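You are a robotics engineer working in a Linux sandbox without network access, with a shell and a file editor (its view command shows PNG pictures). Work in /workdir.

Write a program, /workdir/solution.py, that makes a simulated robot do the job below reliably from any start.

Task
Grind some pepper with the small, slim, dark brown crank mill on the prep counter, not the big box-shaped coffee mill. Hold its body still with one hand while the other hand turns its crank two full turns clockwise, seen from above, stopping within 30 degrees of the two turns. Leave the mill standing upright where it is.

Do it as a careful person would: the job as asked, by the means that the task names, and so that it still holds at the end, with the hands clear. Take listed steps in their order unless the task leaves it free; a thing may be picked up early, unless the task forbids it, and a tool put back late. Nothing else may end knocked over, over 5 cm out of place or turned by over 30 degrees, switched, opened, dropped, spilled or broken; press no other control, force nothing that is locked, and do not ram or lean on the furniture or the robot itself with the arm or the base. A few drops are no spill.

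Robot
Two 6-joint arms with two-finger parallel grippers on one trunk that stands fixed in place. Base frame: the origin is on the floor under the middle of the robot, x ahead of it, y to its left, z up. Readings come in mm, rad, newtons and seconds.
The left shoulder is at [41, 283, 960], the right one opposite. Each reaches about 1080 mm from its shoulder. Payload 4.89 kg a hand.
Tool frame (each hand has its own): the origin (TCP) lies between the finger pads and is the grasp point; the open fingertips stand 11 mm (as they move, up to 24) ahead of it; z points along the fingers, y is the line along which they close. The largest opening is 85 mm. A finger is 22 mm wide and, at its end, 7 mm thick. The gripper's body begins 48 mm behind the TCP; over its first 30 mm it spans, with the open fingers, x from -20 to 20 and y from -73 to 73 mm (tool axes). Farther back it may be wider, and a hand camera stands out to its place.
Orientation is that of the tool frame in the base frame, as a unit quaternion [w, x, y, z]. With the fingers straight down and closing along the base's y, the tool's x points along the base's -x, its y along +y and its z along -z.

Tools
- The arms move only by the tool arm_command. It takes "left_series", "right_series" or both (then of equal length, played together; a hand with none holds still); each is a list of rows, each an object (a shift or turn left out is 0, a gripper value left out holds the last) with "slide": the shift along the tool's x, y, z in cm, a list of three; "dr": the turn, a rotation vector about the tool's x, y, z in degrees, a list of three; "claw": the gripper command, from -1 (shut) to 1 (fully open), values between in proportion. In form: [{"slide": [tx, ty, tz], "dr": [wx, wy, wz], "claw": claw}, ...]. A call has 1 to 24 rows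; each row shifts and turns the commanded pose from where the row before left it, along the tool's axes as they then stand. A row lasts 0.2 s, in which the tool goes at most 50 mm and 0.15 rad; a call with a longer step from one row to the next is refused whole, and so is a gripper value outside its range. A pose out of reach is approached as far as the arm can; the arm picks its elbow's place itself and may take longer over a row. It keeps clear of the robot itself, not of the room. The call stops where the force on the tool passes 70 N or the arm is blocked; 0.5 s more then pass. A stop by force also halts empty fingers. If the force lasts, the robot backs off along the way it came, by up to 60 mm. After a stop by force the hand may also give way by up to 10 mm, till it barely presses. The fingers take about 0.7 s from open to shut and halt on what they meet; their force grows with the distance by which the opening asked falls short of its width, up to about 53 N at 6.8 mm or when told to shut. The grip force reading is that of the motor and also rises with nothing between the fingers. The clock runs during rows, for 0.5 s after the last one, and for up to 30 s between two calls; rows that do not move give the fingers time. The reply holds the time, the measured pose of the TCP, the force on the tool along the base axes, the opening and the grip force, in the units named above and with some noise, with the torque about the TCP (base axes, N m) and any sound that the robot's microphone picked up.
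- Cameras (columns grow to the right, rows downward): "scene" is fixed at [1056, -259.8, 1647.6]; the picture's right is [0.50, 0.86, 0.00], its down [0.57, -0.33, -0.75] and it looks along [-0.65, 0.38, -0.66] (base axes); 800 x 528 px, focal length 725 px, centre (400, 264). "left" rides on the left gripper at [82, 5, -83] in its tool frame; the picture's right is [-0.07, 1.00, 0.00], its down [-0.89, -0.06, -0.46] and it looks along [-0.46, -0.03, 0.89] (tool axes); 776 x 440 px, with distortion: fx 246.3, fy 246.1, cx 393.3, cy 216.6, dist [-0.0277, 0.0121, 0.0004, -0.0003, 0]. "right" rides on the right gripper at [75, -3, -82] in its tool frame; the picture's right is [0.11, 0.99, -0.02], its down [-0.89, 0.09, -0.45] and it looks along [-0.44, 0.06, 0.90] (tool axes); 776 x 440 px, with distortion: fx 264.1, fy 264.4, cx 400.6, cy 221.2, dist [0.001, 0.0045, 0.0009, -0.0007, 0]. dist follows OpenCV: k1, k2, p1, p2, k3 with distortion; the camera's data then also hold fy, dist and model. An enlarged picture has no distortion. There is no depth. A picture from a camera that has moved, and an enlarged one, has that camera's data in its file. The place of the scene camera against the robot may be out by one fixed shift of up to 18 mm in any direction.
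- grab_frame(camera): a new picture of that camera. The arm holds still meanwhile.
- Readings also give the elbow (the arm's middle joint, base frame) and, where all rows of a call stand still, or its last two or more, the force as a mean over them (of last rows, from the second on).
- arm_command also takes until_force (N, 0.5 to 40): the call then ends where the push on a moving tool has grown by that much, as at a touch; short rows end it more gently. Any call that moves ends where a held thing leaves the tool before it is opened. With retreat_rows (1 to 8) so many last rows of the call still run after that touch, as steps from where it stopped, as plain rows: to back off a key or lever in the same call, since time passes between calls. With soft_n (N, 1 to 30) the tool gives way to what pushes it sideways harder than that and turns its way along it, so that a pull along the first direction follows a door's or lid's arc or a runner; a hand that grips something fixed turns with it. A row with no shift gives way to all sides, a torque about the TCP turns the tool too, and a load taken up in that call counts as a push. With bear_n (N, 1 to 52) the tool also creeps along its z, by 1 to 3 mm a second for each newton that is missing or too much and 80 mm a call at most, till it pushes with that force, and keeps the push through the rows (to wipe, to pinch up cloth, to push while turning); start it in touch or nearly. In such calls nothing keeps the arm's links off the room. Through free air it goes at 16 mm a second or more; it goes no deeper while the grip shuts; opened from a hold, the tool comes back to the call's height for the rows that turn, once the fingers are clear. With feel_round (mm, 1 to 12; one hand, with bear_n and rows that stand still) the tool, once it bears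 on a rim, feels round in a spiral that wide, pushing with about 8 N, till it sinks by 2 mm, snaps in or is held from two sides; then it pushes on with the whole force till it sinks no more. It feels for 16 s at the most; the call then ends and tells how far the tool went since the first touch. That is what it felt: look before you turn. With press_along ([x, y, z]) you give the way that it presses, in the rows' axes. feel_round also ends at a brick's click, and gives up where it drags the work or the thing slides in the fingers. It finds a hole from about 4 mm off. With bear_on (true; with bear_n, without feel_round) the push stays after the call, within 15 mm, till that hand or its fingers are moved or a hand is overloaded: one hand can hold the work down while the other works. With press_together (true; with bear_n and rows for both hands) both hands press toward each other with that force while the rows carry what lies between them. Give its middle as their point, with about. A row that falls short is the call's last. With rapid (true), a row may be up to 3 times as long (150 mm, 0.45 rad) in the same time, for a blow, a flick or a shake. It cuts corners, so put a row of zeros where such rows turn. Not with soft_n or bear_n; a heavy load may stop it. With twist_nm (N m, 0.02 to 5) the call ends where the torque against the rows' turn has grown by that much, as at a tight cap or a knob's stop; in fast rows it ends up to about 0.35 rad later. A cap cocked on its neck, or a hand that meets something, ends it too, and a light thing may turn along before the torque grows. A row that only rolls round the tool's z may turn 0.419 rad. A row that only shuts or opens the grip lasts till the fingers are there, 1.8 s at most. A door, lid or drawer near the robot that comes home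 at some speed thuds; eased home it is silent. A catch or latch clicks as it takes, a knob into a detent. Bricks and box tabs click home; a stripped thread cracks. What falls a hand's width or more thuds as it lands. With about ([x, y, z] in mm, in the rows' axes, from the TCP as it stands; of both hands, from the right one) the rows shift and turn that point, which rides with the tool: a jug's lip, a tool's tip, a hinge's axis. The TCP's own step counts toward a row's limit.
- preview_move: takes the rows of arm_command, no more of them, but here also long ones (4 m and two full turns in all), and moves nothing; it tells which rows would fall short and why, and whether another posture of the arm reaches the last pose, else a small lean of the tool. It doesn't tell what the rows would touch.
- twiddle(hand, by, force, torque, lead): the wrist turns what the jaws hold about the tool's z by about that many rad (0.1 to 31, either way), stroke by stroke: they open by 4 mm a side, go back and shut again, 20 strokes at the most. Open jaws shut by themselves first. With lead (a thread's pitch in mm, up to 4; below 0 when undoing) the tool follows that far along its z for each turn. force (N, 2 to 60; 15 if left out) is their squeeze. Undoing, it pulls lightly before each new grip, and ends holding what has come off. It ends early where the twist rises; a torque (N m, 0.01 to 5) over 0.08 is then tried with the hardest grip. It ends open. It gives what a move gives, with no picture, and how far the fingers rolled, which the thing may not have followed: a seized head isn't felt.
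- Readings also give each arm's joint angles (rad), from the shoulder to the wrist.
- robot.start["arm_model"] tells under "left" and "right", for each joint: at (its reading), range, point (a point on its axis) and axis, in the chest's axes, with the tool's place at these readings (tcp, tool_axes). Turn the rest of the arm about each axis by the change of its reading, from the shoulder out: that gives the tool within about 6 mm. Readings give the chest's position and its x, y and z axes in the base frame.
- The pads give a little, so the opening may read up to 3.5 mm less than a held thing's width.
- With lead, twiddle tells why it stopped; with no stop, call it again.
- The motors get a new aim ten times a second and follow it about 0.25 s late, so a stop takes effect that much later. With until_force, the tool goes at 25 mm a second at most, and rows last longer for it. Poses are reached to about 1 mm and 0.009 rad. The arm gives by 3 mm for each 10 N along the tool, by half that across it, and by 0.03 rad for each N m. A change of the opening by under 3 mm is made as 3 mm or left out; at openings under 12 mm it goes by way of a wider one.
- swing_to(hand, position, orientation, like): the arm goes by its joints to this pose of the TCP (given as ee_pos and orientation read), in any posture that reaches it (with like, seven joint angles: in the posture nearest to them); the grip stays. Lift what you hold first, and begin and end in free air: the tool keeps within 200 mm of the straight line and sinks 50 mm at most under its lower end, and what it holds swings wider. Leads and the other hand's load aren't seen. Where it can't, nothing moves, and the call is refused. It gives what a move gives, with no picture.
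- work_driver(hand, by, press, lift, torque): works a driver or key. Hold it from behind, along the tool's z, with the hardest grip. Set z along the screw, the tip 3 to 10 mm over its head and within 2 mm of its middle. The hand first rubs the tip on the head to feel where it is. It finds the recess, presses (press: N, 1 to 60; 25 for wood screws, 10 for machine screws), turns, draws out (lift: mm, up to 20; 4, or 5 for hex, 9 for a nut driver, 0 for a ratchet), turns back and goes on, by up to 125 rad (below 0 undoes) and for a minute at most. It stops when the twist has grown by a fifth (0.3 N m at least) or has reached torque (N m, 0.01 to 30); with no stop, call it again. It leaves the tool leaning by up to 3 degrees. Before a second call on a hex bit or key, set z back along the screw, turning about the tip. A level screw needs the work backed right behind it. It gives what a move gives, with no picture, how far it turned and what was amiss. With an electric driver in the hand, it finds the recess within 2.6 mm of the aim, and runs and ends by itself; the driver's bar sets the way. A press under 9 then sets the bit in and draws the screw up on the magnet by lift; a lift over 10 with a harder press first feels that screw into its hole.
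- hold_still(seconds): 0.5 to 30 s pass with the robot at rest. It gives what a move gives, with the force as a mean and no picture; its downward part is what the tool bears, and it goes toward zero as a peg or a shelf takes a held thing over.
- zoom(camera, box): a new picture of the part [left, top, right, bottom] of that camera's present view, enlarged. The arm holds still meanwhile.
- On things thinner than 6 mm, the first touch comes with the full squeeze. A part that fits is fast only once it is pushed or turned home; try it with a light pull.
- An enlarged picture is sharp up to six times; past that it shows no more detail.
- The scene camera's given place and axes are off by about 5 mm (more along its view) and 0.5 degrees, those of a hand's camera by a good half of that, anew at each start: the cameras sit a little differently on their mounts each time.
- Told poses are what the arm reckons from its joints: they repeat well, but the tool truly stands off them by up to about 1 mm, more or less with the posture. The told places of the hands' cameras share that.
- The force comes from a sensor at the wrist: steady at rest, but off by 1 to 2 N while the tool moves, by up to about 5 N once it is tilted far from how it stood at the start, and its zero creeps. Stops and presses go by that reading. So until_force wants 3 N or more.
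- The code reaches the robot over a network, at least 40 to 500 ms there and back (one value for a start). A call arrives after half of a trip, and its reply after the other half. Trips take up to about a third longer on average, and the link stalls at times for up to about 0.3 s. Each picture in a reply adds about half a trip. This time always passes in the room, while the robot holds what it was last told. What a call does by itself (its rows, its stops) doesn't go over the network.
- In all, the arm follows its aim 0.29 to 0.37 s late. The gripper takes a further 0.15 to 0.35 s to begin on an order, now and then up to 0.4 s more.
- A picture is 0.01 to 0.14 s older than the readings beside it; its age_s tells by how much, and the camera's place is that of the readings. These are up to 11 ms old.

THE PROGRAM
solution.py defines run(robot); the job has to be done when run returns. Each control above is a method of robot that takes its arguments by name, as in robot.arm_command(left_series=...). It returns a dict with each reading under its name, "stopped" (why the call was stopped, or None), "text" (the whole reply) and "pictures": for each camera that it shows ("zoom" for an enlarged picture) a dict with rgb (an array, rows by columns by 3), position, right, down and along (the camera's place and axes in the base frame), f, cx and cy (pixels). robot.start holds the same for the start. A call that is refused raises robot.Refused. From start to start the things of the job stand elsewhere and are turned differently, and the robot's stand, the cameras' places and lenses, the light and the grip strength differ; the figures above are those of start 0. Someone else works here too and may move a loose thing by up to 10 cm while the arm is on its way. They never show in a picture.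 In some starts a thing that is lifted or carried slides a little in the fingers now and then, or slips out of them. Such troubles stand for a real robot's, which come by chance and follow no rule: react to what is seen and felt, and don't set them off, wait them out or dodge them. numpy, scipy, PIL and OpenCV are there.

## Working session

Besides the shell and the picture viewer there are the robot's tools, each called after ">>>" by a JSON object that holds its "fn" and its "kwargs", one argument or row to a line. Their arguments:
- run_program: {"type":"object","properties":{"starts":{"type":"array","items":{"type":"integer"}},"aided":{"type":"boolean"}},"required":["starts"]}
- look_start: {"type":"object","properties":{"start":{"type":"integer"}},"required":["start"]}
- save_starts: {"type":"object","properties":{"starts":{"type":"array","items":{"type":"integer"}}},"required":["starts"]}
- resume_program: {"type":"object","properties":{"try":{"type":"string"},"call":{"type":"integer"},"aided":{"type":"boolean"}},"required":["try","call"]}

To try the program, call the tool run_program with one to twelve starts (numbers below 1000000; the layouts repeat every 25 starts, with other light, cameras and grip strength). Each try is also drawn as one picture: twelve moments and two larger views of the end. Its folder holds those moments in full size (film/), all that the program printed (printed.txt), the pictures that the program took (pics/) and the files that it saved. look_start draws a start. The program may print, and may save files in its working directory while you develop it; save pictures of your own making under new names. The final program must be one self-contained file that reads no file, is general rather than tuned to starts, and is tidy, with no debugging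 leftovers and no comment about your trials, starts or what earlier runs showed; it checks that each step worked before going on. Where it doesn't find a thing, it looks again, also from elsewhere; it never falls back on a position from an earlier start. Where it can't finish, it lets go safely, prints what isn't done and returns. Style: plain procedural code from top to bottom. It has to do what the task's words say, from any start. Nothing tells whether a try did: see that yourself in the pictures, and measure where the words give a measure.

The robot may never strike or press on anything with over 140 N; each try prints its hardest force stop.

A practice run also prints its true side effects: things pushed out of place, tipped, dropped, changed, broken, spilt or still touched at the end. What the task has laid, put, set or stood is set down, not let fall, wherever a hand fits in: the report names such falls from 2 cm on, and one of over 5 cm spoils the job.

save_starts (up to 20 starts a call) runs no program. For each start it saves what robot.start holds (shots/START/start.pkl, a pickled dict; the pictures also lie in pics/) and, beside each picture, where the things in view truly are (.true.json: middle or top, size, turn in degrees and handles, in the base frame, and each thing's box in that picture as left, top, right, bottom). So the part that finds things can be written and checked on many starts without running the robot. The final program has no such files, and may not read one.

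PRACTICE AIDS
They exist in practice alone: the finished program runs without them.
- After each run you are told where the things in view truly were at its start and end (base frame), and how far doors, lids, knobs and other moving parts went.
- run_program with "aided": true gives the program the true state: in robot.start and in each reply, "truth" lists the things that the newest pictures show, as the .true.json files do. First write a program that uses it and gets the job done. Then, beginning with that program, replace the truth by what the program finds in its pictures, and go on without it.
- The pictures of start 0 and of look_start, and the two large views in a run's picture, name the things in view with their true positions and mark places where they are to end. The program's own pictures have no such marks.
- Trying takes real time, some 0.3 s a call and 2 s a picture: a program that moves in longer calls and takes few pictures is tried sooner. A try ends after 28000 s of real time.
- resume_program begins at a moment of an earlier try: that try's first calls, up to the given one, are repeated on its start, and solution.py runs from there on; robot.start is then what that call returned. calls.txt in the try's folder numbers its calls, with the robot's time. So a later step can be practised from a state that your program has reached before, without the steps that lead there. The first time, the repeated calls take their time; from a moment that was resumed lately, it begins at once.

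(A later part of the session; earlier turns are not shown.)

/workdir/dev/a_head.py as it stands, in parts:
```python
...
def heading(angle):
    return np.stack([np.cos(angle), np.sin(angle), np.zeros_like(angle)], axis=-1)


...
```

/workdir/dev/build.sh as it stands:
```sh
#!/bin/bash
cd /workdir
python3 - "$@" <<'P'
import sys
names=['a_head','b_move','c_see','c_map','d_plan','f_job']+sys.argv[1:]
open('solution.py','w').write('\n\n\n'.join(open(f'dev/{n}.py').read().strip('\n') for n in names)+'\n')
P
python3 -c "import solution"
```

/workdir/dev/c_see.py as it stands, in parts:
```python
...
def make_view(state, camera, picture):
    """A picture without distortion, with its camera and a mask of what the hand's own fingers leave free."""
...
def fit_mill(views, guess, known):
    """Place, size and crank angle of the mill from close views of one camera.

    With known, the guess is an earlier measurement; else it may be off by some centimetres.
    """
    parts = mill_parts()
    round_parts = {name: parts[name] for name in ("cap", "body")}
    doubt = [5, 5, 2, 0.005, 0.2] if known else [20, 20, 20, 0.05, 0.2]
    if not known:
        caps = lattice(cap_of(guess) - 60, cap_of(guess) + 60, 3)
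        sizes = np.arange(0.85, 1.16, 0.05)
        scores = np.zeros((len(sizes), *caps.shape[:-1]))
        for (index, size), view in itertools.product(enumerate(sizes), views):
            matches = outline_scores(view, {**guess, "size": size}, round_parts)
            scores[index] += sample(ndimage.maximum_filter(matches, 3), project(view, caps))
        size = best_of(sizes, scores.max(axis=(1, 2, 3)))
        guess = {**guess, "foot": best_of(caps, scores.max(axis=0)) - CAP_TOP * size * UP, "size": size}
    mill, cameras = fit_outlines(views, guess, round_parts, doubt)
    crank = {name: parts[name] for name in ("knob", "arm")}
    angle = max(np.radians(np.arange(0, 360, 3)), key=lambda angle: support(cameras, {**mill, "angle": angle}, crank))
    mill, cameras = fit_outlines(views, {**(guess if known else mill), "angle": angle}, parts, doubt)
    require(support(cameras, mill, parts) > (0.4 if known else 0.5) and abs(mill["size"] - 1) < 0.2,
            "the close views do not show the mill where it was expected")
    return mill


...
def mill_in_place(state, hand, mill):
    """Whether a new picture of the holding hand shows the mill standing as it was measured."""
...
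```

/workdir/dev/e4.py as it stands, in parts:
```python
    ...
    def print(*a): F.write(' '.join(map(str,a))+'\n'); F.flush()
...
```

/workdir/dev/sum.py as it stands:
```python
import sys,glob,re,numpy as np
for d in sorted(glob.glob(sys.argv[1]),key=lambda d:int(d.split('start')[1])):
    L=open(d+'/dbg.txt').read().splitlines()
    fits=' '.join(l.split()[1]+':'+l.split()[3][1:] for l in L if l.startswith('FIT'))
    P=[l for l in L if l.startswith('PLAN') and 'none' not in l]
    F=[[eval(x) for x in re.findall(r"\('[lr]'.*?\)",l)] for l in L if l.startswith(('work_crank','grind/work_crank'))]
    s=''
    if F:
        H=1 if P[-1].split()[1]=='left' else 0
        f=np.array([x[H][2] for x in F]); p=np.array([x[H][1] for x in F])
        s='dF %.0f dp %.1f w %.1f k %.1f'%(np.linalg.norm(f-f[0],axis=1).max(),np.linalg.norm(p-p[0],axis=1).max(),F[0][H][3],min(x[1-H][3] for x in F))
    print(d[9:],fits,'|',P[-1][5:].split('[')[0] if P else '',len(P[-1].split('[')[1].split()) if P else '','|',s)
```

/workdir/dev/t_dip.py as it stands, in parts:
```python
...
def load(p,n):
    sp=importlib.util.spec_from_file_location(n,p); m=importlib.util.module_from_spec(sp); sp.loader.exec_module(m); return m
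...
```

>>> {"fn": "run_program", "kwargs": {
  "starts": [47,254,267,287,224,223,235,280,261,263,230,274]
}}

```text
start 47: the program ran to its end; ended at 219 s after 118 calls; force stops 0; side effects: none; picture: runs/019_start47/film.png
truly, at the start (base frame, mm): crank pepper mill middle [689.0, -66.0, 1003.0], turned 54.0 degrees; crank pepper mill crank middle [702.0, -49.0, 1076.0], turned to -0.0 degrees (shut 0.0, open 360.0)
truly, at the end (base frame, mm): crank pepper mill middle [688.0, -67.0, 1003.0], turned 54.0 degrees; crank pepper mill crank middle [701.0, -50.0, 1076.0], turned to 720.6 degrees (shut 0.0, open 360.0); crank pepper mill drawer middle [693.0, -71.0, 958.0], slid to 0.0 (shut 0.0, open 42.0); banana piece middle [843.0, 61.0, 958.0], turned -82.0 degrees; banana piece middle [854.0, 109.0, 958.0], turned -102.0 degrees; berry tray middle [872.0, 80.0, 958.0], turned -102.0 degrees; mango piece middle [891.0, 51.0, 960.0], turned -42.0 degrees; kitchen timer minute button middle [797.0, -198.0, 967.0], slid to -0.0 (shut 0.0, open 3.0); lentil jar lid middle [906.0, 216.0, 1056.0], turned -130.0 degrees; mango piece middle [901.0, 99.0, 960.0], turned -62.0 degrees; kitchen timer second button middle [819.0, -216.0, 967.0], slid to -0.0 (shut 0.0, open 3.0); rice jar lid middle [833.0, 312.0, 1056.0], turned -51.0 degrees; kitchen timer middle [829.0, -203.0, 954.0], turned -39.0 degrees; spoon middle [863.0, -106.0, 949.0], turned -32.0 degrees; lentil jar middle [906.0, 216.0, 1003.0], turned -130.0 degrees; kitchen timer start button middle [841.0, -235.0, 967.0], slid to -0.0 (shut 0.0, open 3.0)
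truly, parts that move: crank pepper mill crank turns from 0 (shut) to 360 (open) degrees: -0 at the start, -1 to 720.6 on the way, 720.6 at the end; crank pepper mill drawer slides from 0 (shut) to 42 (open) mm: 0 at the start, 0 to 0 on the way, 0 at the end; kitchen timer minute button slides from 0 (shut) to 3 (open) mm: -0 at the start, -0 to -0 on the way, -0 at the end; kitchen timer second button slides from 0 (shut) to 3 (open) mm: -0 at the start, -0 to -0 on the way, -0 at the end; kitchen timer start button slides from 0 (shut) to 3 (open) mm: -0 at the start, -0 to -0 on the way, -0 at the end
Done: the crank went 720 of 720 degrees clockwise.

start 254: the program ran to its end; ended at 225 s after 118 calls; force stops 0; side effects: none; picture: runs/019_start254/film.png
truly, at the start (base frame, mm): crank pepper mill middle [573.0, 15.0, 991.0], turned 1.0 degrees; crank pepper mill crank middle [594.0, 15.0, 1062.0], turned to -0.0 degrees (shut 0.0, open 360.0); kitchen timer minute button middle [411.0, -167.0, 956.0], slid to -0.0 (shut 0.0, open 3.0); kitchen timer second button middle [396.0, -191.0, 956.0], slid to -0.0 (shut 0.0, open 3.0); kitchen timer start button middle [382.0, -215.0, 956.0], slid to -0.0 (shut 0.0, open 3.0); kitchen timer middle [411.0, -199.0, 943.0], turned -121.0 degrees; spoon middle [555.0, -229.0, 938.0], turned -127.0 degrees; crank pepper mill drawer middle [573.0, 9.0, 947.0], slid to 0.0 (shut 0.0, open 42.0); banana piece middle [641.0, -81.0, 947.0], turned -96.0 degrees; lentil jar lid middle [741.0, 53.0, 1043.0], turned -138.0 degrees; sponge middle [617.0, -320.0, 950.0]
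truly, at the end (base frame, mm): crank pepper mill middle [573.0, 15.0, 991.0], turned 1.0 degrees; crank pepper mill crank middle [594.0, 15.0, 1062.0], turned to 719.9 degrees (shut 0.0, open 360.0); crank pepper mill drawer middle [573.0, 9.0, 947.0], slid to 0.0 (shut 0.0, open 42.0); kitchen timer minute button middle [411.0, -167.0, 956.0], slid to -0.0 (shut 0.0, open 3.0); banana piece middle [641.0, -81.0, 947.0], turned -96.0 degrees; lentil jar lid middle [741.0, 53.0, 1043.0], turned -138.0 degrees; banana piece middle [663.0, -37.0, 947.0], turned -116.0 degrees; kitchen timer second button middle [396.0, -191.0, 956.0], slid to -0.0 (shut 0.0, open 3.0); berry tray middle [672.0, -69.0, 946.0], turned -116.0 degrees; kitchen timer middle [411.0, -199.0, 943.0], turned -121.0 degrees; mango piece middle [682.0, -101.0, 948.0], turned -56.0 degrees; kitchen timer start button middle [382.0, -215.0, 956.0], slid to -0.0 (shut 0.0, open 3.0); mango piece middle [703.0, -57.0, 948.0], turned -76.0 degrees; lentil jar middle [741.0, 53.0, 991.0], turned -138.0 degrees; spoon middle [555.0, -229.0, 938.0], turned -127.0 degrees; probe thermometer middle [742.0, -162.0, 942.0], turned -129.0 degrees
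truly, parts that move: crank pepper mill crank turns from 0 (shut) to 360 (open) degrees: -0 at the start, -0.1 to 719.9 on the way, 719.9 at the end; kitchen timer minute button slides from 0 (shut) to 3 (open) mm: -0 at the start, -0 to -0 on the way, -0 at the end; kitchen timer second button slides from 0 (shut) to 3 (open) mm: -0 at the start, -0 to -0 on the way, -0 at the end; kitchen timer start button slides from 0 (shut) to 3 (open) mm: -0 at the start, -0 to -0 on the way, -0 at the end; crank pepper mill drawer slides from 0 (shut) to 42 (open) mm: 0 at the start, 0 to 0 on the way, 0 at the end; probe thermometer button slides from 0 (shut) to 3 (open) mm: -0 at the start, -0 to -0 on the way, -0 at the end
Done: the crank went 720 of 720 degrees clockwise.

start 267: the program ran to its end; ended at 245 s after 119 calls; force stops 0; side effects: none; picture: runs/019_start267/film.png
truly, at the start (base frame, mm): crank pepper mill middle [438.0, 139.0, 872.0], turned 142.0 degrees; crank pepper mill crank middle [424.0, 150.0, 936.0], turned to -0.0 degrees (shut 0.0, open 360.0); lentil jar lid middle [672.0, 121.0, 918.0], turned -91.0 degrees; crank pepper mill drawer middle [442.0, 143.0, 833.0], slid to 0.0 (shut 0.0, open 37.0); lentil jar middle [672.0, 121.0, 872.0], turned -91.0 degrees; rice jar lid middle [673.0, 218.0, 918.0], turned -91.0 degrees; bowl middle [633.0, 404.0, 847.0], turned -131.0 degrees; banana piece middle [668.0, 26.0, 834.0], turned -91.0 degrees; banana piece middle [667.0, -15.0, 834.0], turned -71.0 degrees; dough ball middle [687.0, 571.0, 842.0], turned -91.0 degrees; dough ball middle [687.0, 529.0, 842.0], turned -91.0 degrees; drinking glass middle [680.0, 679.0, 866.0], turned -91.0 degrees; spice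 jar cap middle [623.0, 292.0, 913.0], turned -88.0 degrees; side plate middle [687.0, 550.0, 833.0], turned -91.0 degrees; berry tray middle [689.0, 6.0, 834.0], turned -91.0 degrees; mango piece middle [711.0, 26.0, 834.0], turned -51.0 degrees
truly, at the end (base frame, mm): crank pepper mill middle [438.0, 139.0, 872.0], turned 141.0 degrees; crank pepper mill crank middle [424.0, 151.0, 936.0], turned to 719.1 degrees (shut 0.0, open 360.0); crank pepper mill drawer middle [442.0, 144.0, 833.0], slid to 0.0 (shut 0.0, open 37.0); lentil jar lid middle [672.0, 121.0, 918.0], turned -91.0 degrees; rice jar lid middle [673.0, 218.0, 918.0], turned -91.0 degrees; lentil jar middle [672.0, 121.0, 872.0], turned -91.0 degrees; spice jar cap middle [623.0, 292.0, 913.0], turned -88.0 degrees; banana piece middle [668.0, 26.0, 834.0], turned -91.0 degrees; banana piece middle [667.0, -15.0, 834.0], turned -71.0 degrees; rice jar middle [673.0, 218.0, 872.0], turned -91.0 degrees; spice jar middle [623.0, 292.0, 870.0], turned -88.0 degrees; berry tray middle [689.0, 6.0, 834.0], turned -91.0 degrees; mango piece middle [711.0, 26.0, 834.0], turned -51.0 degrees; mango piece middle [710.0, -15.0, 834.0], turned -31.0 degrees
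truly, parts that move: crank pepper mill crank turns from 0 (shut) to 360 (open) degrees: -0 at the start, -0.6 to 719.1 on the way, 719.1 at the end; crank pepper mill drawer slides from 0 (shut) to 37 (open) mm: 0 at the start, 0 to 0 on the way, 0 at the end; kitchen timer minute button slides from 0 (shut) to 3 (open) mm: -0 at the start, -0 to -0 on the way, -0 at the end; kitchen timer second button slides from 0 (shut) to 3 (open) mm: -0 at the start, -0 to -0 on the way, -0 at the end; probe thermometer button slides from 0 (shut) to 3 (open) mm: -0 at the start, -0 to -0 on the way, -0 at the end; kitchen timer start button slides from 0 (shut) to 3 (open) mm: -0 at the start, -0 to -0 on the way, -0 at the end
Done: the crank went 720 of 720 degrees clockwise.

start 287: the program ran to its end; ended at 217 s after 114 calls; force stops 0; side effects: none; picture: runs/019_start287/film.png
truly, at the start (base frame, mm): crank pepper mill middle [502.0, 235.0, 892.0], turned -161.0 degrees; crank pepper mill crank middle [484.0, 229.0, 957.0], turned to -0.0 degrees (shut 0.0, open 360.0); spice jar cap middle [497.0, 480.0, 934.0], turned -50.0 degrees; spice jar middle [497.0, 480.0, 890.0], turned -50.0 degrees; spice jar cap middle [638.0, 490.0, 934.0], turned -103.0 degrees; bowl middle [570.0, 573.0, 866.0], turned -83.0 degrees; rice jar lid middle [557.0, 382.0, 939.0], turned -118.0 degrees; kitchen timer minute button middle [572.0, -51.0, 860.0], slid to -0.0 (shut 0.0, open 3.0); kitchen timer second button middle [558.0, -72.0, 860.0], slid to -0.0 (shut 0.0, open 3.0); banana piece middle [597.0, 148.0, 852.0], turned -70.0 degrees; lentil jar lid middle [602.0, 292.0, 939.0], turned -83.0 degrees; kitchen timer start button middle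 [545.0, -94.0, 860.0], slid to -0.0 (shut 0.0, open 3.0); dough ball middle [564.0, 707.0, 861.0], turned -83.0 degrees; crank pepper mill drawer middle [500.0, 240.0, 852.0], slid to 0.0 (shut 0.0, open 38.0); banana piece middle [597.0, 191.0, 852.0], turned -90.0 degrees; kitchen timer middle [571.0, -80.0, 849.0], turned -122.0 degrees
truly, at the end (base frame, mm): crank pepper mill middle [503.0, 235.0, 892.0], turned -161.0 degrees; crank pepper mill crank middle [485.0, 228.0, 957.0], turned to 718.6 degrees (shut 0.0, open 360.0); lentil jar lid middle [602.0, 292.0, 939.0], turned -83.0 degrees; crank pepper mill drawer middle [501.0, 240.0, 852.0], slid to 0.0 (shut 0.0, open 38.0); rice jar lid middle [557.0, 382.0, 939.0], turned -118.0 degrees; banana piece middle [597.0, 148.0, 852.0], turned -70.0 degrees; banana piece middle [597.0, 191.0, 852.0], turned -90.0 degrees; lentil jar middle [602.0, 292.0, 892.0], turned -83.0 degrees; berry tray middle [618.0, 170.0, 851.0], turned -90.0 degrees; mango piece middle [639.0, 148.0, 853.0], turned -30.0 degrees; mango piece middle [639.0, 191.0, 853.0], turned -50.0 degrees; rice jar middle [557.0, 382.0, 892.0], turned -118.0 degrees; kitchen timer minute button middle [572.0, -51.0, 860.0], slid to -0.0 (shut 0.0, open 3.0); spice jar cap middle [497.0, 480.0, 934.0], turned -50.0 degrees; kitchen timer second button middle [558.0, -72.0, 860.0], slid to -0.0 (shut 0.0, open 3.0); kitchen timer start button middle [545.0, -94.0, 860.0], slid to -0.0 (shut 0.0, open 3.0)
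truly, parts that move: crank pepper mill crank turns from 0 (shut) to 360 (open) degrees: -0 at the start, -0 to 718.6 on the way, 718.6 at the end; kitchen timer minute button slides from 0 (shut) to 3 (open) mm: -0 at the start, -0 to -0 on the way, -0 at the end; kitchen timer second button slides from 0 (shut) to 3 (open) mm: -0 at the start, -0 to -0 on the way, -0 at the end; kitchen timer start button slides from 0 (shut) to 3 (open) mm: -0 at the start, -0 to -0 on the way, -0 at the end; crank pepper mill drawer slides from 0 (shut) to 38 (open) mm: 0 at the start, 0 to 0 on the way, 0 at the end; probe thermometer button slides from 0 (shut) to 3 (open) mm: -0 at the start, -0 to -0 on the way, -0 at the end; label maker power button slides from 0 (shut) to 3 (open) mm: -0 at the start, -0 to -0 on the way, -0 at the end; label maker print button slides from 0 (shut) to 3 (open) mm: -0 at the start, -0 to -0 on the way, -0 at the end
Done: the crank went 719 of 720 degrees clockwise.

start 224: the program ran to its end; ended at 188 s after 115 calls; force stops 0; side effects: none; picture: runs/019_start224/film.png
truly, at the start (base frame, mm): crank pepper mill middle [631.0, -68.0, 997.0], turned 19.0 degrees; crank pepper mill crank middle [651.0, -61.0, 1069.0], turned to -0.0 degrees (shut 0.0, open 360.0); crank pepper mill drawer middle [633.0, -74.0, 953.0], slid to 0.0 (shut 0.0, open 42.0)
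truly, at the end (base frame, mm): crank pepper mill middle [632.0, -68.0, 997.0], turned 19.0 degrees; crank pepper mill crank middle [651.0, -60.0, 1069.0], turned to 718.5 degrees (shut 0.0, open 360.0); crank pepper mill drawer middle [634.0, -73.0, 953.0], slid to 0.0 (shut 0.0, open 42.0); spice jar cap middle [830.0, 128.0, 1042.0], turned -45.0 degrees; lentil jar lid middle [849.0, -108.0, 1050.0], turned -119.0 degrees; rice jar lid middle [891.0, 29.0, 1050.0], turned -92.0 degrees; spice jar middle [830.0, 128.0, 994.0], turned -45.0 degrees; lentil jar middle [849.0, -108.0, 997.0], turned -119.0 degrees; rice jar middle [891.0, 29.0, 997.0], turned -92.0 degrees
truly, parts that move: crank pepper mill crank turns from 0 (shut) to 360 (open) degrees: -0 at the start, -0 to 718.5 on the way, 718.5 at the end; crank pepper mill drawer slides from 0 (shut) to 42 (open) mm: 0 at the start, 0 to 0 on the way, 0 at the end; probe thermometer button slides from 0 (shut) to 3 (open) mm: -0 at the start, -0 to -0 on the way, -0 at the end
Done: the crank went 719 of 720 degrees clockwise.

start 223: the program ran to its end; ended at 252 s after 130 calls; force stops 0; side effects: none; picture: runs/019_start223/film.png
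truly, at the start (base frame, mm): crank pepper mill middle [742.0, -24.0, 993.0], turned 27.0 degrees; crank pepper mill crank middle [761.0, -14.0, 1065.0], turned to -0.0 degrees (shut 0.0, open 360.0); crank pepper mill drawer middle [745.0, -29.0, 949.0], slid to 0.0 (shut 0.0, open 42.0)
truly, at the end (base frame, mm): crank pepper mill middle [742.0, -24.0, 993.0], turned 27.0 degrees; crank pepper mill crank middle [760.0, -15.0, 1065.0], turned to 719.1 degrees (shut 0.0, open 360.0); spice jar cap middle [857.0, 81.0, 1030.0], turned -75.0 degrees; spice jar middle [857.0, 81.0, 986.0], turned -75.0 degrees; crank pepper mill drawer middle [744.0, -30.0, 949.0], slid to 0.0 (shut 0.0, open 42.0); lentil jar lid middle [899.0, -97.0, 1045.0], turned -133.0 degrees; rice jar lid middle [959.0, 11.0, 1045.0], turned -115.0 degrees; lentil jar middle [899.0, -97.0, 993.0], turned -133.0 degrees; bowl middle [898.0, 183.0, 964.0], turned -76.0 degrees; rice jar middle [959.0, 11.0, 993.0], turned -115.0 degrees; spice jar cap middle [1057.0, 58.0, 1030.0], turned -44.0 degrees; banana piece middle [883.0, -217.0, 949.0], turned -98.0 degrees; spice jar middle [1057.0, 58.0, 986.0], turned -44.0 degrees
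truly, parts that move: crank pepper mill crank turns from 0 (shut) to 360 (open) degrees: -0 at the start, -0.2 to 719.1 on the way, 719.1 at the end; crank pepper mill drawer slides from 0 (shut) to 42 (open) mm: 0 at the start, 0 to 0 on the way, 0 at the end; probe thermometer button slides from 0 (shut) to 3 (open) mm: -0 at the start, -0 to -0 on the way, -0 at the end
Done: the crank went 719 of 720 degrees clockwise.

start 235: the program ran to its end; ended at 230 s after 117 calls; force stops 0; side effects: none; picture: runs/019_start235/film.png
truly, at the start (base frame, mm): crank pepper mill middle [481.0, 258.0, 911.0], turned 88.0 degrees; crank pepper mill crank middle [482.0, 277.0, 977.0], turned to -0.0 degrees (shut 0.0, open 360.0); spice jar cap middle [536.0, 402.0, 950.0], turned -73.0 degrees; bowl middle [576.0, 507.0, 884.0], turned -84.0 degrees; lentil jar lid middle [580.0, 202.0, 959.0], turned -66.0 degrees; spice jar middle [536.0, 402.0, 906.0], turned -73.0 degrees; dough ball middle [603.0, 682.0, 877.0], turned -42.0 degrees; dough ball middle [634.0, 655.0, 877.0], turned -42.0 degrees; side plate middle [619.0, 669.0, 868.0], turned -42.0 degrees; drinking glass middle [546.0, 799.0, 906.0], turned -84.0 degrees; rice jar lid middle [596.0, 320.0, 959.0], turned -84.0 degrees; banana piece middle [611.0, 62.0, 870.0], turned -49.0 degrees; banana piece middle [596.0, 102.0, 870.0], turned -69.0 degrees; lentil jar middle [580.0, 202.0, 911.0], turned -66.0 degrees; berry tray middle [624.0, 90.0, 870.0], turned -69.0 degrees; spice jar cap middle [682.0, 363.0, 950.0], turned -107.0 degrees
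truly, at the end (base frame, mm): crank pepper mill middle [482.0, 258.0, 911.0], turned 87.0 degrees; crank pepper mill crank middle [483.0, 277.0, 977.0], turned to 720.0 degrees (shut 0.0, open 360.0); lentil jar lid middle [580.0, 202.0, 959.0], turned -66.0 degrees; lentil jar middle [580.0, 202.0, 911.0], turned -66.0 degrees; rice jar lid middle [596.0, 320.0, 959.0], turned -84.0 degrees; crank pepper mill drawer middle [487.0, 258.0, 870.0], slid to 0.0 (shut 0.0, open 39.0); spice jar cap middle [536.0, 402.0, 950.0], turned -73.0 degrees; rice jar middle [596.0, 320.0, 911.0], turned -84.0 degrees; mango piece middle [636.0, 118.0, 872.0], turned -29.0 degrees; spice jar middle [536.0, 402.0, 906.0], turned -73.0 degrees; berry tray middle [624.0, 90.0, 870.0], turned -69.0 degrees; mango piece middle [651.0, 77.0, 872.0], turned -9.0 degrees; spice jar cap middle [682.0, 363.0, 950.0], turned -107.0 degrees; spice jar middle [682.0, 363.0, 906.0], turned -107.0 degrees; probe thermometer button middle [723.0, 163.0, 876.0], slid to -0.0 (shut 0.0, open 3.0); probe thermometer middle [737.0, 80.0, 865.0], turned -81.0 degrees
truly, parts that move: crank pepper mill crank turns from 0 (shut) to 360 (open) degrees: -0 at the start, -0.2 to 720 on the way, 720 at the end; kitchen timer minute button slides from 0 (shut) to 3 (open) mm: -0 at the start, -0 to -0 on the way, -0 at the end; kitchen timer second button slides from 0 (shut) to 3 (open) mm: -0 at the start, -0 to -0 on the way, -0 at the end; crank pepper mill drawer slides from 0 (shut) to 39 (open) mm: 0 at the start, 0 to 0 on the way, 0 at the end; kitchen timer start button slides from 0 (shut) to 3 (open) mm: -0 at the start, -0 to -0 on the way, -0 at the end; probe thermometer button slides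 from 0 (shut) to 3 (open) mm: -0 at the start, -0 to -0 on the way, -0 at the end
Done: the crank went 720 of 720 degrees clockwise.

start 280: the program ran to its end; ended at 284 s after 164 calls; force stops 0; side effects: none; picture: runs/019_start280/film.png
truly, at the start (base frame, mm): crank pepper mill middle [916.0, -12.0, 1025.0], turned 170.0 degrees; crank pepper mill crank middle [894.0, -9.0, 1099.0], turned to -0.0 degrees (shut 0.0, open 360.0); label maker rice key middle [560.0, -106.0, 1012.0], slid to -0.0 (shut 0.0, open 3.0); food tub cap middle [467.0, 115.0, 1039.0], turned 97.0 degrees; label maker beans key middle [563.0, -71.0, 1012.0], slid to -0.0 (shut 0.0, open 3.0); label maker power button middle [598.0, -101.0, 1012.0], slid to -0.0 (shut 0.0, open 3.0); label maker middle [520.0, -68.0, 988.0], turned 85.0 degrees; label maker soup key middle [566.0, -36.0, 1012.0], slid to -0.0 (shut 0.0, open 3.0); kitchen scale middle [551.0, -327.0, 976.0], turned 97.0 degrees; label maker print button middle [602.0, -48.0, 1012.0], slid to -0.0 (shut 0.0, open 3.0); kitchen scale tare button middle [635.0, -258.0, 987.0], slid to -0.0 (shut 0.0, open 2.0); food tub middle [467.0, 115.0, 1003.0], turned 97.0 degrees; probe thermometer button middle [710.0, -201.0, 987.0], slid to -0.0 (shut 0.0, open 3.0); probe thermometer middle [687.0, -110.0, 975.0], turned 104.0 degrees; tortilla press top plate middle [476.0, -594.0, 1133.0], turned to 105.0 degrees (shut 0.0, open 105.0); sponge middle [604.0, 127.0, 983.0]
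truly, at the end (base frame, mm): crank pepper mill middle [916.0, -12.0, 1025.0], turned 170.0 degrees; crank pepper mill crank middle [894.0, -8.0, 1099.0], turned to 718.5 degrees (shut 0.0, open 360.0); kitchen timer minute button middle [912.0, 124.0, 989.0], slid to -0.0 (shut 0.0, open 3.0); kitchen timer second button middle [904.0, 152.0, 989.0], slid to -0.0 (shut 0.0, open 3.0); crank pepper mill drawer middle [917.0, -5.0, 980.0], slid to 0.0 (shut 0.0, open 43.0); kitchen timer start button middle [896.0, 179.0, 989.0], slid to -0.0 (shut 0.0, open 3.0); kitchen timer middle [888.0, 147.0, 976.0], turned 106.0 degrees; spoon middle [757.0, 110.0, 971.0], turned 69.0 degrees; banana piece middle [818.0, -81.0, 980.0], turned 126.0 degrees; mango piece middle [774.0, -94.0, 981.0], turned 166.0 degrees; berry tray middle [803.0, -112.0, 980.0], turned 106.0 degrees; banana piece middle [832.0, -130.0, 980.0], turned 106.0 degrees; mango piece middle [788.0, -143.0, 981.0], turned 146.0 degrees; lentil jar lid middle [899.0, -242.0, 1079.0], turned 136.0 degrees; tortilla press top plate middle [476.0, -594.0, 1133.0], turned to 105.0 degrees (shut 0.0, open 105.0); kitchen scale middle [551.0, -327.0, 976.0], turned 97.0 degrees
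truly, parts that move: crank pepper mill crank turns from 0 (shut) to 360 (open) degrees: -0 at the start, -0 to 718.5 on the way, 718.5 at the end; label maker rice key slides from 0 (shut) to 3 (open) mm: -0 at the start, -0 to -0 on the way, -0 at the end; label maker beans key slides from 0 (shut) to 3 (open) mm: -0 at the start, -0 to -0 on the way, -0 at the end; label maker power button slides from 0 (shut) to 3 (open) mm: -0 at the start, -0 to -0 on the way, -0 at the end; label maker soup key slides from 0 (shut) to 3 (open) mm: -0 at the start, -0 to -0 on the way, -0 at the end; label maker print button slides from 0 (shut) to 3 (open) mm: -0 at the start, -0 to -0 on the way, -0 at the end; kitchen scale tare button slides from 0 (shut) to 2 (open) mm: -0 at the start, -0 to -0 on the way, -0 at the end; probe thermometer button slides from 0 (shut) to 3 (open) mm: -0 at the start, -0 to -0 on the way, -0 at the end
Done: the crank went 719 of 720 degrees clockwise.

start 261: the program ran to its end; ended at 216 s after 116 calls; force stops 0; side effects: none; picture: runs/019_start261/film.png
truly, at the start (base frame, mm): crank pepper mill middle [582.0, 37.0, 994.0], turned -164.0 degrees; crank pepper mill crank middle [562.0, 31.0, 1066.0], turned to -0.0 degrees (shut 0.0, open 360.0); rice jar lid middle [706.0, 199.0, 1046.0], turned -103.0 degrees; spice jar cap middle [709.0, 310.0, 1042.0], turned -88.0 degrees; rice jar middle [706.0, 199.0, 994.0], turned -103.0 degrees; kitchen timer minute button middle [673.0, -246.0, 958.0], slid to -0.0 (shut 0.0, open 3.0); spice jar middle [709.0, 310.0, 992.0], turned -88.0 degrees; crank pepper mill drawer middle [581.0, 43.0, 949.0], slid to 0.0 (shut 0.0, open 42.0); lentil jar lid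 middle [777.0, 112.0, 1046.0], turned -58.0 degrees; kitchen timer second button middle [691.0, -268.0, 958.0], slid to -0.0 (shut 0.0, open 3.0); kitchen timer start button middle [710.0, -289.0, 958.0], slid to -0.0 (shut 0.0, open 3.0); kitchen timer middle [704.0, -257.0, 945.0], turned -49.0 degrees; spice jar cap middle [808.0, 334.0, 1042.0], turned -133.0 degrees; lentil jar middle [777.0, 112.0, 994.0], turned -58.0 degrees; spice jar middle [808.0, 334.0, 992.0], turned -133.0 degrees; bowl middle [737.0, 421.0, 963.0], turned -88.0 degrees
truly, at the end (base frame, mm): crank pepper mill middle [582.0, 37.0, 994.0], turned -166.0 degrees; crank pepper mill crank middle [562.0, 31.0, 1066.0], turned to 716.1 degrees (shut 0.0, open 360.0); crank pepper mill drawer middle [581.0, 43.0, 949.0], slid to 0.0 (shut 0.0, open 42.0); rice jar lid middle [706.0, 199.0, 1046.0], turned -103.0 degrees; lentil jar lid middle [777.0, 112.0, 1046.0], turned -58.0 degrees; banana piece middle [749.0, -1.0, 949.0], turned -88.0 degrees; rice jar middle [706.0, 199.0, 994.0], turned -103.0 degrees; banana piece middle [751.0, -49.0, 949.0], turned -68.0 degrees; lentil jar middle [777.0, 112.0, 994.0], turned -58.0 degrees; berry tray middle [774.0, -24.0, 948.0], turned -88.0 degrees; kitchen timer minute button middle [673.0, -246.0, 958.0], slid to -0.0 (shut 0.0, open 3.0); mango piece middle [797.0, 0.0, 951.0], turned -48.0 degrees; spice jar cap middle [709.0, 310.0, 1042.0], turned -88.0 degrees; mango piece middle [799.0, -47.0, 951.0], turned -28.0 degrees; kitchen timer second button middle [691.0, -268.0, 958.0], slid to -0.0 (shut 0.0, open 3.0); kitchen timer middle [704.0, -257.0, 945.0], turned -49.0 degrees
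truly, parts that move: crank pepper mill crank turns from 0 (shut) to 360 (open) degrees: -0 at the start, -0.5 to 716.1 on the way, 716.1 at the end; kitchen timer minute button slides from 0 (shut) to 3 (open) mm: -0 at the start, -0 to -0 on the way, -0 at the end; crank pepper mill drawer slides from 0 (shut) to 42 (open) mm: 0 at the start, 0 to 0 on the way, 0 at the end; kitchen timer second button slides from 0 (shut) to 3 (open) mm: -0 at the start, -0 to -0 on the way, -0 at the end; kitchen timer start button slides from 0 (shut) to 3 (open) mm: -0 at the start, -0 to -0 on the way, -0 at the end; probe thermometer button slides from 0 (shut) to 3 (open) mm: -0 at the start, -0 to -0 on the way, -0 at the end
Done: the crank went 718 of 720 degrees clockwise.

start 263: the program ran to its end; ended at 188 s after 113 calls; force stops 0; side effects: none; picture: runs/019_start263/film.png
truly, at the start (base frame, mm): crank pepper mill middle [466.0, -145.0, 884.0], turned -29.0 degrees; crank pepper mill crank middle [483.0, -154.0, 947.0], turned to -0.0 degrees (shut 0.0, open 360.0); kitchen timer start button middle [573.0, -285.0, 852.0], slid to -0.0 (shut 0.0, open 3.0); kitchen timer second button middle [582.0, -262.0, 852.0], slid to -0.0 (shut 0.0, open 3.0); kitchen timer minute button middle [591.0, -238.0, 852.0], slid to -0.0 (shut 0.0, open 3.0); kitchen timer middle [596.0, -267.0, 841.0], turned -112.0 degrees; crank pepper mill drawer middle [464.0, -150.0, 844.0], slid to 0.0 (shut 0.0, open 37.0); spoon middle [730.0, -219.0, 836.0], turned -82.0 degrees; banana piece middle [631.0, -22.0, 844.0], turned -61.0 degrees; banana piece middle [654.0, -63.0, 844.0], turned -41.0 degrees; rice jar lid middle [676.0, 221.0, 930.0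], turned -89.0 degrees; mango piece middle [669.0, -1.0, 845.0], turned -21.0 degrees
truly, at the end (base frame, mm): crank pepper mill middle [466.0, -145.0, 884.0], turned -29.0 degrees; crank pepper mill crank middle [483.0, -153.0, 947.0], turned to 717.1 degrees (shut 0.0, open 360.0); crank pepper mill drawer middle [463.0, -150.0, 844.0], slid to 0.0 (shut 0.0, open 37.0); banana piece middle [631.0, -22.0, 844.0], turned -61.0 degrees; kitchen timer minute button middle [591.0, -238.0, 852.0], slid to -0.0 (shut 0.0, open 3.0); banana piece middle [654.0, -63.0, 844.0], turned -41.0 degrees; kitchen timer second button middle [582.0, -262.0, 852.0], slid to -0.0 (shut 0.0, open 3.0); berry tray middle [662.0, -32.0, 844.0], turned -61.0 degrees; kitchen timer start button middle [573.0, -285.0, 852.0], slid to -0.0 (shut 0.0, open 3.0); mango piece middle [669.0, -1.0, 845.0], turned -21.0 degrees; kitchen timer middle [596.0, -267.0, 841.0], turned -112.0 degrees; mango piece middle [692.0, -42.0, 845.0], turned -1.0 degrees; lentil jar lid middle [743.0, 105.0, 930.0], turned -87.0 degrees; rice jar lid middle [676.0, 221.0, 930.0], turned -89.0 degrees; lentil jar middle [743.0, 105.0, 884.0], turned -87.0 degrees
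truly, parts that move: crank pepper mill crank turns from 0 (shut) to 360 (open) degrees: -0 at the start, -0.6 to 717.1 on the way, 717.1 at the end; kitchen timer start button slides from 0 (shut) to 3 (open) mm: -0 at the start, -0 to -0 on the way, -0 at the end; kitchen timer second button slides from 0 (shut) to 3 (open) mm: -0 at the start, -0 to -0 on the way, -0 at the end; kitchen timer minute button slides from 0 (shut) to 3 (open) mm: -0 at the start, -0 to -0 on the way, -0 at the end; crank pepper mill drawer slides from 0 (shut) to 37 (open) mm: 0 at the start, 0 to 0 on the way, 0 at the end; probe thermometer button slides from 0 (shut) to 3 (open) mm: -0 at the start, -0 to -0 on the way, -0 at the end
Done: the crank went 717 of 720 degrees clockwise.

start 230: the program ran to its end; ended at 331 s after 162 calls; force stops 0; side effects: none; picture: runs/019_start230/film.png
truly, at the start (base frame, mm): crank pepper mill middle [916.0, -12.0, 1025.0], turned 170.0 degrees; crank pepper mill crank middle [894.0, -9.0, 1099.0], turned to -0.0 degrees (shut 0.0, open 360.0); food tub cap middle [467.0, 115.0, 1039.0], turned 97.0 degrees; food tub middle [467.0, 115.0, 1003.0], turned 97.0 degrees; label maker rice key middle [560.0, -106.0, 1012.0], slid to -0.0 (shut 0.0, open 3.0); label maker beans key middle [563.0, -71.0, 1012.0], slid to -0.0 (shut 0.0, open 3.0); label maker middle [520.0, -68.0, 988.0], turned 85.0 degrees; label maker soup key middle [566.0, -36.0, 1012.0], slid to -0.0 (shut 0.0, open 3.0); label maker power button middle [598.0, -101.0, 1012.0], slid to -0.0 (shut 0.0, open 3.0); sponge middle [604.0, 127.0, 983.0]; label maker print button middle [602.0, -48.0, 1012.0], slid to -0.0 (shut 0.0, open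 3.0); kitchen scale middle [551.0, -327.0, 976.0], turned 97.0 degrees; kitchen scale tare button middle [635.0, -258.0, 987.0], slid to -0.0 (shut 0.0, open 2.0)
truly, at the end (base frame, mm): crank pepper mill middle [915.0, -13.0, 1025.0], turned 169.0 degrees; crank pepper mill crank middle [894.0, -10.0, 1099.0], turned to 716.2 degrees (shut 0.0, open 360.0); kitchen timer minute button middle [912.0, 124.0, 989.0], slid to -0.0 (shut 0.0, open 3.0); kitchen timer second button middle [904.0, 152.0, 989.0], slid to -0.0 (shut 0.0, open 3.0); crank pepper mill drawer middle [917.0, -6.0, 980.0], slid to 0.0 (shut 0.0, open 43.0); kitchen timer start button middle [896.0, 179.0, 989.0], slid to -0.0 (shut 0.0, open 3.0); kitchen timer middle [888.0, 147.0, 976.0], turned 106.0 degrees; spoon middle [757.0, 110.0, 971.0], turned 69.0 degrees; banana piece middle [818.0, -81.0, 980.0], turned 126.0 degrees; mango piece middle [774.0, -94.0, 981.0], turned 166.0 degrees; berry tray middle [803.0, -112.0, 980.0], turned 106.0 degrees; banana piece middle [832.0, -130.0, 980.0], turned 106.0 degrees; mango piece middle [788.0, -143.0, 981.0], turned 146.0 degrees; lentil jar lid middle [899.0, -242.0, 1079.0], turned 136.0 degrees; tortilla press top plate middle [476.0, -594.0, 1133.0], turned to 105.0 degrees (shut 0.0, open 105.0); label maker print button middle [602.0, -48.0, 1012.0], slid to -0.0 (shut 0.0, open 3.0)
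truly, parts that move: crank pepper mill crank turns from 0 (shut) to 360 (open) degrees: -0 at the start, -0 to 716.2 on the way, 716.2 at the end; label maker rice key slides from 0 (shut) to 3 (open) mm: -0 at the start, -0 to -0 on the way, -0 at the end; label maker beans key slides from 0 (shut) to 3 (open) mm: -0 at the start, -0 to -0 on the way, -0 at the end; label maker soup key slides from 0 (shut) to 3 (open) mm: -0 at the start, -0 to -0 on the way, -0 at the end; label maker power button slides from 0 (shut) to 3 (open) mm: -0 at the start, -0 to -0 on the way, -0 at the end; label maker print button slides from 0 (shut) to 3 (open) mm: -0 at the start, -0 to -0 on the way, -0 at the end; kitchen scale tare button slides from 0 (shut) to 2 (open) mm: -0 at the start, -0 to -0 on the way, -0 at the end; tortilla press top plate turns from 0 (shut) to 105 (open) degrees: 105 at the start, 105 to 105 on the way, 105 at the end
Done: the crank went 717 of 720 degrees clockwise.

start 274: the program ran to its end; ended at 243 s after 117 calls; force stops 0; side effects: none; picture: runs/019_start274/film.png
truly, at the start (base frame, mm): crank pepper mill middle [631.0, -68.0, 997.0], turned 19.0 degrees; crank pepper mill crank middle [651.0, -61.0, 1069.0], turned to -0.0 degrees (shut 0.0, open 360.0); crank pepper mill drawer middle [633.0, -74.0, 953.0], slid to 0.0 (shut 0.0, open 42.0)
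truly, at the end (base frame, mm): crank pepper mill middle [631.0, -68.0, 997.0], turned 19.0 degrees; crank pepper mill crank middle [651.0, -61.0, 1069.0], turned to 717.4 degrees (shut 0.0, open 360.0); crank pepper mill drawer middle [633.0, -74.0, 953.0], slid to 0.0 (shut 0.0, open 42.0); spice jar cap middle [830.0, 128.0, 1042.0], turned -45.0 degrees; lentil jar lid middle [849.0, -108.0, 1050.0], turned -119.0 degrees; rice jar lid middle [891.0, 29.0, 1050.0], turned -92.0 degrees; spice jar middle [830.0, 128.0, 994.0], turned -45.0 degrees; lentil jar middle [849.0, -108.0, 997.0], turned -119.0 degrees; rice jar middle [891.0, 29.0, 997.0], turned -92.0 degrees
truly, parts that move: crank pepper mill crank turns from 0 (shut) to 360 (open) degrees: -0 at the start, -0 to 717.4 on the way, 717.4 at the end; crank pepper mill drawer slides from 0 (shut) to 42 (open) mm: 0 at the start, 0 to 0 on the way, 0 at the end; kitchen timer minute button slides from 0 (shut) to 3 (open) mm: -0 at the start, -0 to -0 on the way, -0 at the end; probe thermometer button slides from 0 (shut) to 3 (open) mm: -0 at the start, -0 to -0 on the way, -0 at the end
Done: the crank went 718 of 720 degrees clockwise.
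```

```bash
cd /workdir && python3 dev/sum.py 'runs/019_*'; ls runs | sed 's/_start.*//' | uniq -c | tr '\n' ' '
```

```text
start47 6:.73 1:.67 1:.65 1:.64 6:.74 6:.74 1:.64 | right 12 lean 15.0 yaw -58.0 h 90 holdcost 0  4 | dF 2 dp 0.7 w 58.7 k 18.8
start223 6:.66 1:.72 1:.53 1:.64 6:.68 6:.67 1:.54 | right 19 lean 15.0 yaw -63.0 h 91 holdcost 1  8 | dF 3 dp 1.3 w 58.3 k 18.3
start224 6:.77 1:.77 1:.71 1:.69 6:.75 6:.75 1:.72 | right 8 lean 0.0 yaw -50.0 h 91 holdcost 0  4 | dF 5 dp 1.1 w 58.5 k 18.3
start230 6:.57 1:.67 1:.69 1:.68 6:.55 6:.54 1:.67 | right 51 lean 60.0 yaw -57.0 h 94 holdcost 1  16 | dF 4 dp 1.6 w 58.5 k 18.9
start235 6:.72 1:.66 1:.53 1:.58 6:.70 6:.70 1:.52 | left 5 lean 0.0 yaw 58.0 h 86 holdcost 0  4 | dF 2 dp 0.5 w 53.2 k 17.1
start254 6:.76 1:.70 1:.73 1:.64 6:.74 6:.73 1:.73 | left 5 lean 0.0 yaw 40.0 h 89 holdcost 0  4 | dF 4 dp 0.8 w 58.0 k 18.4
start261 6:.74 1:.52 1:.72 1:.69 6:.64 6:.65 1:.66 | left 7 lean 0.0 yaw 21.0 h 92 holdcost 0  4 | dF 3 dp 1.1 w 58.5 k 18.6
start263 6:.77 1:.73 1:.73 1:.73 6:.74 6:.75 1:.73 | right 5 lean 0.0 yaw -54.0 h 82 holdcost 0  3 | dF 4 dp 1.0 w 51.3 k 16.3
start267 6:.78 1:.75 1:.83 1:.81 6:.73 6:.74 1:.82 | left 5 lean 0.0 yaw 56.0 h 81 holdcost 0  4 | dF 3 dp 0.9 w 51.2 k 16.5
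start274 6:.75 1:.74 1:.72 1:.70 6:.76 6:.75 1:.72 | right 6 lean 0.0 yaw -50.0 h 91 holdcost 0  4 | dF 5 dp 1.7 w 58.0 k 18.4
start280 6:.61 1:.67 1:.68 1:.67 6:.58 6:.58 1:.67 | right 54 lean 60.0 yaw -57.0 h 94 holdcost 1  17 | dF 4 dp 1.3 w 59.1 k 18.9
start287 6:.77 1:.69 1:.81 1:.78 6:.69 6:.69 1:.82 | left 6 lean 0.0 yaw 46.0 h 84 holdcost 0  3 | dF 3 dp 0.9 w 52.0 k 16.7
      1 003       1 004       1 005       3 006       6 007      10 008       3 009      12 010       5 011       3 012      12 013      12 019 
```

```bash
cd /workdir && cat dev/common.py; nproc; cat > dev/t_false.py <<'E'
import sys,glob,json,pickle,re,numpy as np,importlib.util
from scipy.spatial.transform import Rotation
from multiprocessing import Pool
src='\n\n'.join(open(f'dev/{n}.py').read() for n in ['a_head','b_move','c_see','c_map','d_plan','f_job'])
exec(src)
cv2.setNumThreads(1)
def view_of(e):
    tag,cam,pic,_,_,pose=e
    x,y,z,w=Rotation.from_matrix(pose[1]).as_quat()
    st={'reading':{cam+'_orientation':[w,x,y,z],cam+'_ee_pos':pose[0],cam+'_grip_width':85},'mount':{cam:pose[1].T@(np.array(pic['position'])-pose[0])}}
    return make_view(st,cam,pic)
def things(n):
    T={}
    for k in (n%25,200+n%25,225+n%25,250+n%25,275+n%25):
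        for f in glob.glob(f'shots/{k}/pics/*.true.json'):
            j=json.load(open(f)); L=j if isinstance(j,list) else j.get('things',j)
            for t in L: T[(t['name'],round(t['centre'][0]/10),round(t['centre'][1]/10))]=t
    return list(T.values())
_su=support; last=[]
def support(v,m,p):
    s=_su(v,m,p); last[:]=[s,m]; return s
def one(d):
    n=int(d.split('start')[1]); L=pickle.load(open(d+'/log.pkl','rb')); T=things(n)
    m=[t for t in T if t['name']=='crank pepper mill'][0]; foot=np.array([*m['centre'][:2],m['foot_top_z'][0]])
    V=[view_of(e) for e in L if e[0]=='measure_mill'][:6]
    mill=fit_mill(V,{'foot':foot,'size':1.,'angle':0.},False); out=f'{n} true {last[0]:.2f} false'
    others=sorted((t for t in T if t['name'] in('spice jar','lentil jar','rice jar','kitchen timer','berry tray')),key=lambda t:np.hypot(*(np.array(t['centre'][:2])-foot[:2])))[:3]
    for t in others:
        try: fit_mill(V,{'foot':np.array([*t['centre'][:2],foot[2]]),'size':1.,'angle':0.},False)
        except Trouble: pass
        out+=f" {t['name'].split()[0]}:{last[0]:.2f}"+('*' if np.linalg.norm(last[1]['foot']-foot)<12 else '')
    rng=np.random.default_rng(n); S=[]; acc=[]
    for e in [e for e in L if 'in_place' in e[0]][-4:-1]:
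        v=view_of(e); globals()['take_view']=lambda s,h:v
        for k in range(10):
            sh=rng.uniform(28,100)*heading(rng.uniform(0,6.28))
            ok=mill_in_place({'aim':{e[1]:e[5]}},e[1],{**mill,'foot':mill['foot']+sh})
            _,a,b=abs((last[1]['foot']-mill['foot']-sh)@e[5][1])
            if a<11 and b<20: S.append(last[0])
            if ok: acc.append((sh@e[5][1]).round()[1:].tolist())
    return out+f' | shifted max {max(S,default=0):.2f} accepted {acc}'
with Pool(4) as P: print('\n'.join(P.map(one,sorted(glob.glob(sys.argv[1])))))
E
time OMP_NUM_THREADS=1 timeout 560 python3 dev/t_false.py 'runs/019_*'
```

```text
import sys,time,pickle,glob,os; sys.path.insert(0,'.')
exec(''.join(open(f'dev/{n}.py').read() for n in ['a_head','b_move','c_see','c_map','d_plan'] if os.path.exists(f'dev/{n}.py')))
np.set_printoptions(linewidth=200,suppress=True,precision=2)
def logview(e,w=85):
    tag,h,pic,mill,tr,tp=e
    st=None
    if tp is not None:
        x,y,z,q=Rotation.from_matrix(tp[1]).as_quat()
        st={'reading':{h+'_ee_pos':tp[0],h+'_orientation':[q,x,y,z],h+'_grip_width':35 if tag in('hover','end') else 85},'mount':{h:tp[1].T@(pic['position']-tp[0])}}
    return make_view(st,h,pic)
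def overlay(view,mill,half=70,k=3):
    c=project(view,mill['foot']+UP*110*mill['size']); o=np.round(c-half)
    im=cv2.warpAffine(view['grey'],np.array([[k,0,-o[0]*k],[0,k,-o[1]*k]]),(2*half*k,2*half*k),flags=cv2.INTER_CUBIC)
    im=cv2.cvtColor((255*np.clip(im/263,0,1)**.7).astype(np.uint8),cv2.COLOR_GRAY2BGR)
    for (n,(p,px,nr)),col in zip(outlines(view,mill,mill_parts()).items(),[(0,0,255),(255,0,0),(0,200,0),(0,200,255)]):
        for u in (px-o)*k: cv2.circle(im,(int(round(u[0])),int(round(u[1]))),1,col,-1)
    return im
2
223 true 0.66 false | shifted max 0.34 accepted []
224 true 0.77 false | shifted max 0.35 accepted []
230 true 0.57 false | shifted max 0.32 accepted []
235 true 0.72 false lentil:0.25 rice:0.29 spice:0.35 | shifted max 0.34 accepted []
254 true 0.76 false berry:0.27 lentil:0.23 kitchen:0.23 | shifted max 0.64 accepted [[-14.0, 25.0]]
261 true 0.74 false rice:0.18 lentil:0.17 spice:0.33 | shifted max 0.47 accepted [[-100.0, -6.0]]
263 true 0.77 false kitchen:0.24 berry:0.22 lentil:0.19 | shifted max 0.39 accepted []
267 true 0.78 false lentil:0.28 spice:0.35 rice:0.32 | shifted max 0.41 accepted []
274 true 0.75 false | shifted max 0.36 accepted []
280 true 0.61 false | shifted max 0.36 accepted []
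287 true 0.77 false rice:0.37 spice:0.37 spice:0.25 | shifted max 0.44 accepted [[-8.0, 92.0], [-22.0, 40.0]]
47 true 0.73 false kitchen:0.35 berry:0.19 lentil:0.50 | shifted max 0.30 accepted []
real	1m39.604s
user	2m52.610s
sys	0m3.999s
```

```bash
cd /workdir && sed -i 's/(0.4 if known else 0.5)/(0.4 if known else 0.45)/' dev/c_see.py && python3 dev/sum.py 'runs/010_*' | cut -c1-75 && dev/build.sh && awk 'length>120{print FNR": "length}' solution.py; grep -n -i -E "debug|dbg|truth|trial|pickle|open\(" solution.py; grep -n "0.45" solution.py; sed -n 44,54p solution.py; cp solution.py dev/final_v2.py; md5sum solution.py; wc -l solution.py
```

```text
start25 6:.68 1:.60 1:.58 1:.60 1:.60 6:.66 6:.66 1:.61 | left 25 lean 15.0
start26 6:.63 1:.64 1:.62 1:.63 1:.61 6:.67 6:.67 1:.63 | right 39 lean 45.
start27 6:.68 1:.60 1:.62 1:.73 1:.63 6:.64 6:.65 1:.61 | left 6 lean 0.0 y
start28 6:.74 1:.61 1:.58 1:.63 1:.60 6:.71 6:.70 1:.62 | left 5 lean 0.0 y
start29 6:.74 1:.69 1:.68 1:.65 1:.59 6:.73 6:.73 1:.69 | left 6 lean 0.0 y
start30 6:.65 1:.66 1:.67 1:.60 1:.59 6:.59 6:.59 1:.67 | right 52 lean 60.
start31 6:.68 1:.59 1:.57 1:.64 1:.59 6:.67 6:.67 1:.58 | left 36 lean 45.0
start32 6:.73 1:.72 1:.73 1:.67 1:.68 6:.70 6:.70 1:.72 | right 6 lean 0.0 
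start33 6:.75 1:.61 1:.59 1:.71 1:.65 6:.69 6:.69 1:.61 | left 8 lean 0.0 y
start34 6:.74 1:.70 1:.62 1:.64 1:.61 6:.74 6:.74 1:.69 | right 15 lean 15.
start35 6:.71 1:.67 1:.60 1:.58 1:.61 6:.68 6:.68 1:.67 | left 8 lean 0.0 y
start36 6:.69 1:.50 1:.44 1:.66 1:.64 6:.62 6:.62 1:.49 | left 7 lean 0.0 y
464:    require(support(cameras, mill, parts) > (0.4 if known else 0.45) and abs(mill["size"] - 1) < 0.2,

HOLD_DEPTH = 9.0       # the mill's axis lies this far ahead of the holding hand's TCP
HOLD_RUN_UP = 85.0     # the holding hand comes down this far behind its grip,
HOLD_LIFT = 190.0      # from this height,
HOLD_SIGHT = 120.0     # and from this height on its camera has the mill in view
HOVER = 70.0           # the cranking hand comes down on the knob from this height
TOUCH = 12.0           # newtons at which a hand that should meet nothing stops
STEP = np.radians(15)  # crank strokes are planned in steps of this angle
MAP_CELL = 1.5         # the clutter is mapped on a grid of this width

# How far ahead and aside a hand goes, and how it leans, to look over the counter.
73a637c5e7c19d8248babfdc88b39901  solution.py
762 solution.py
```

```bash
cd /workdir && sed -i "s/# and from this height on its camera has the mill in view/# and has the mill in its camera's view from this height down/" dev/a_head.py && dev/build.sh && cp solution.py dev/final_v2.py && sed -n 45,49p solution.py && tail -5 solution.py && md5sum solution.py
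```

```text
HOLD_DEPTH = 9.0       # the mill's axis lies this far ahead of the holding hand's TCP
HOLD_RUN_UP = 85.0     # the holding hand comes down this far behind its grip,
HOLD_LIFT = 190.0      # from this height,
HOLD_SIGHT = 120.0     # and has the mill in its camera's view from this height down
HOVER = 70.0           # the cranking hand comes down on the knob from this height
            break
    turned = np.degrees(TWO_TURNS - state["remaining"])
    print(f"{'Done' if abs(turned - 720) < 30 else 'Not done'}: the crank went {turned:.0f} of 720 degrees clockwise.")
    for hand in state["lowered"]:
        print(f"Not done: the {hand} hand could not be drawn clear of the mill.")
95759f26243daad44e0cf3bf4d2fa716  solution.py
```

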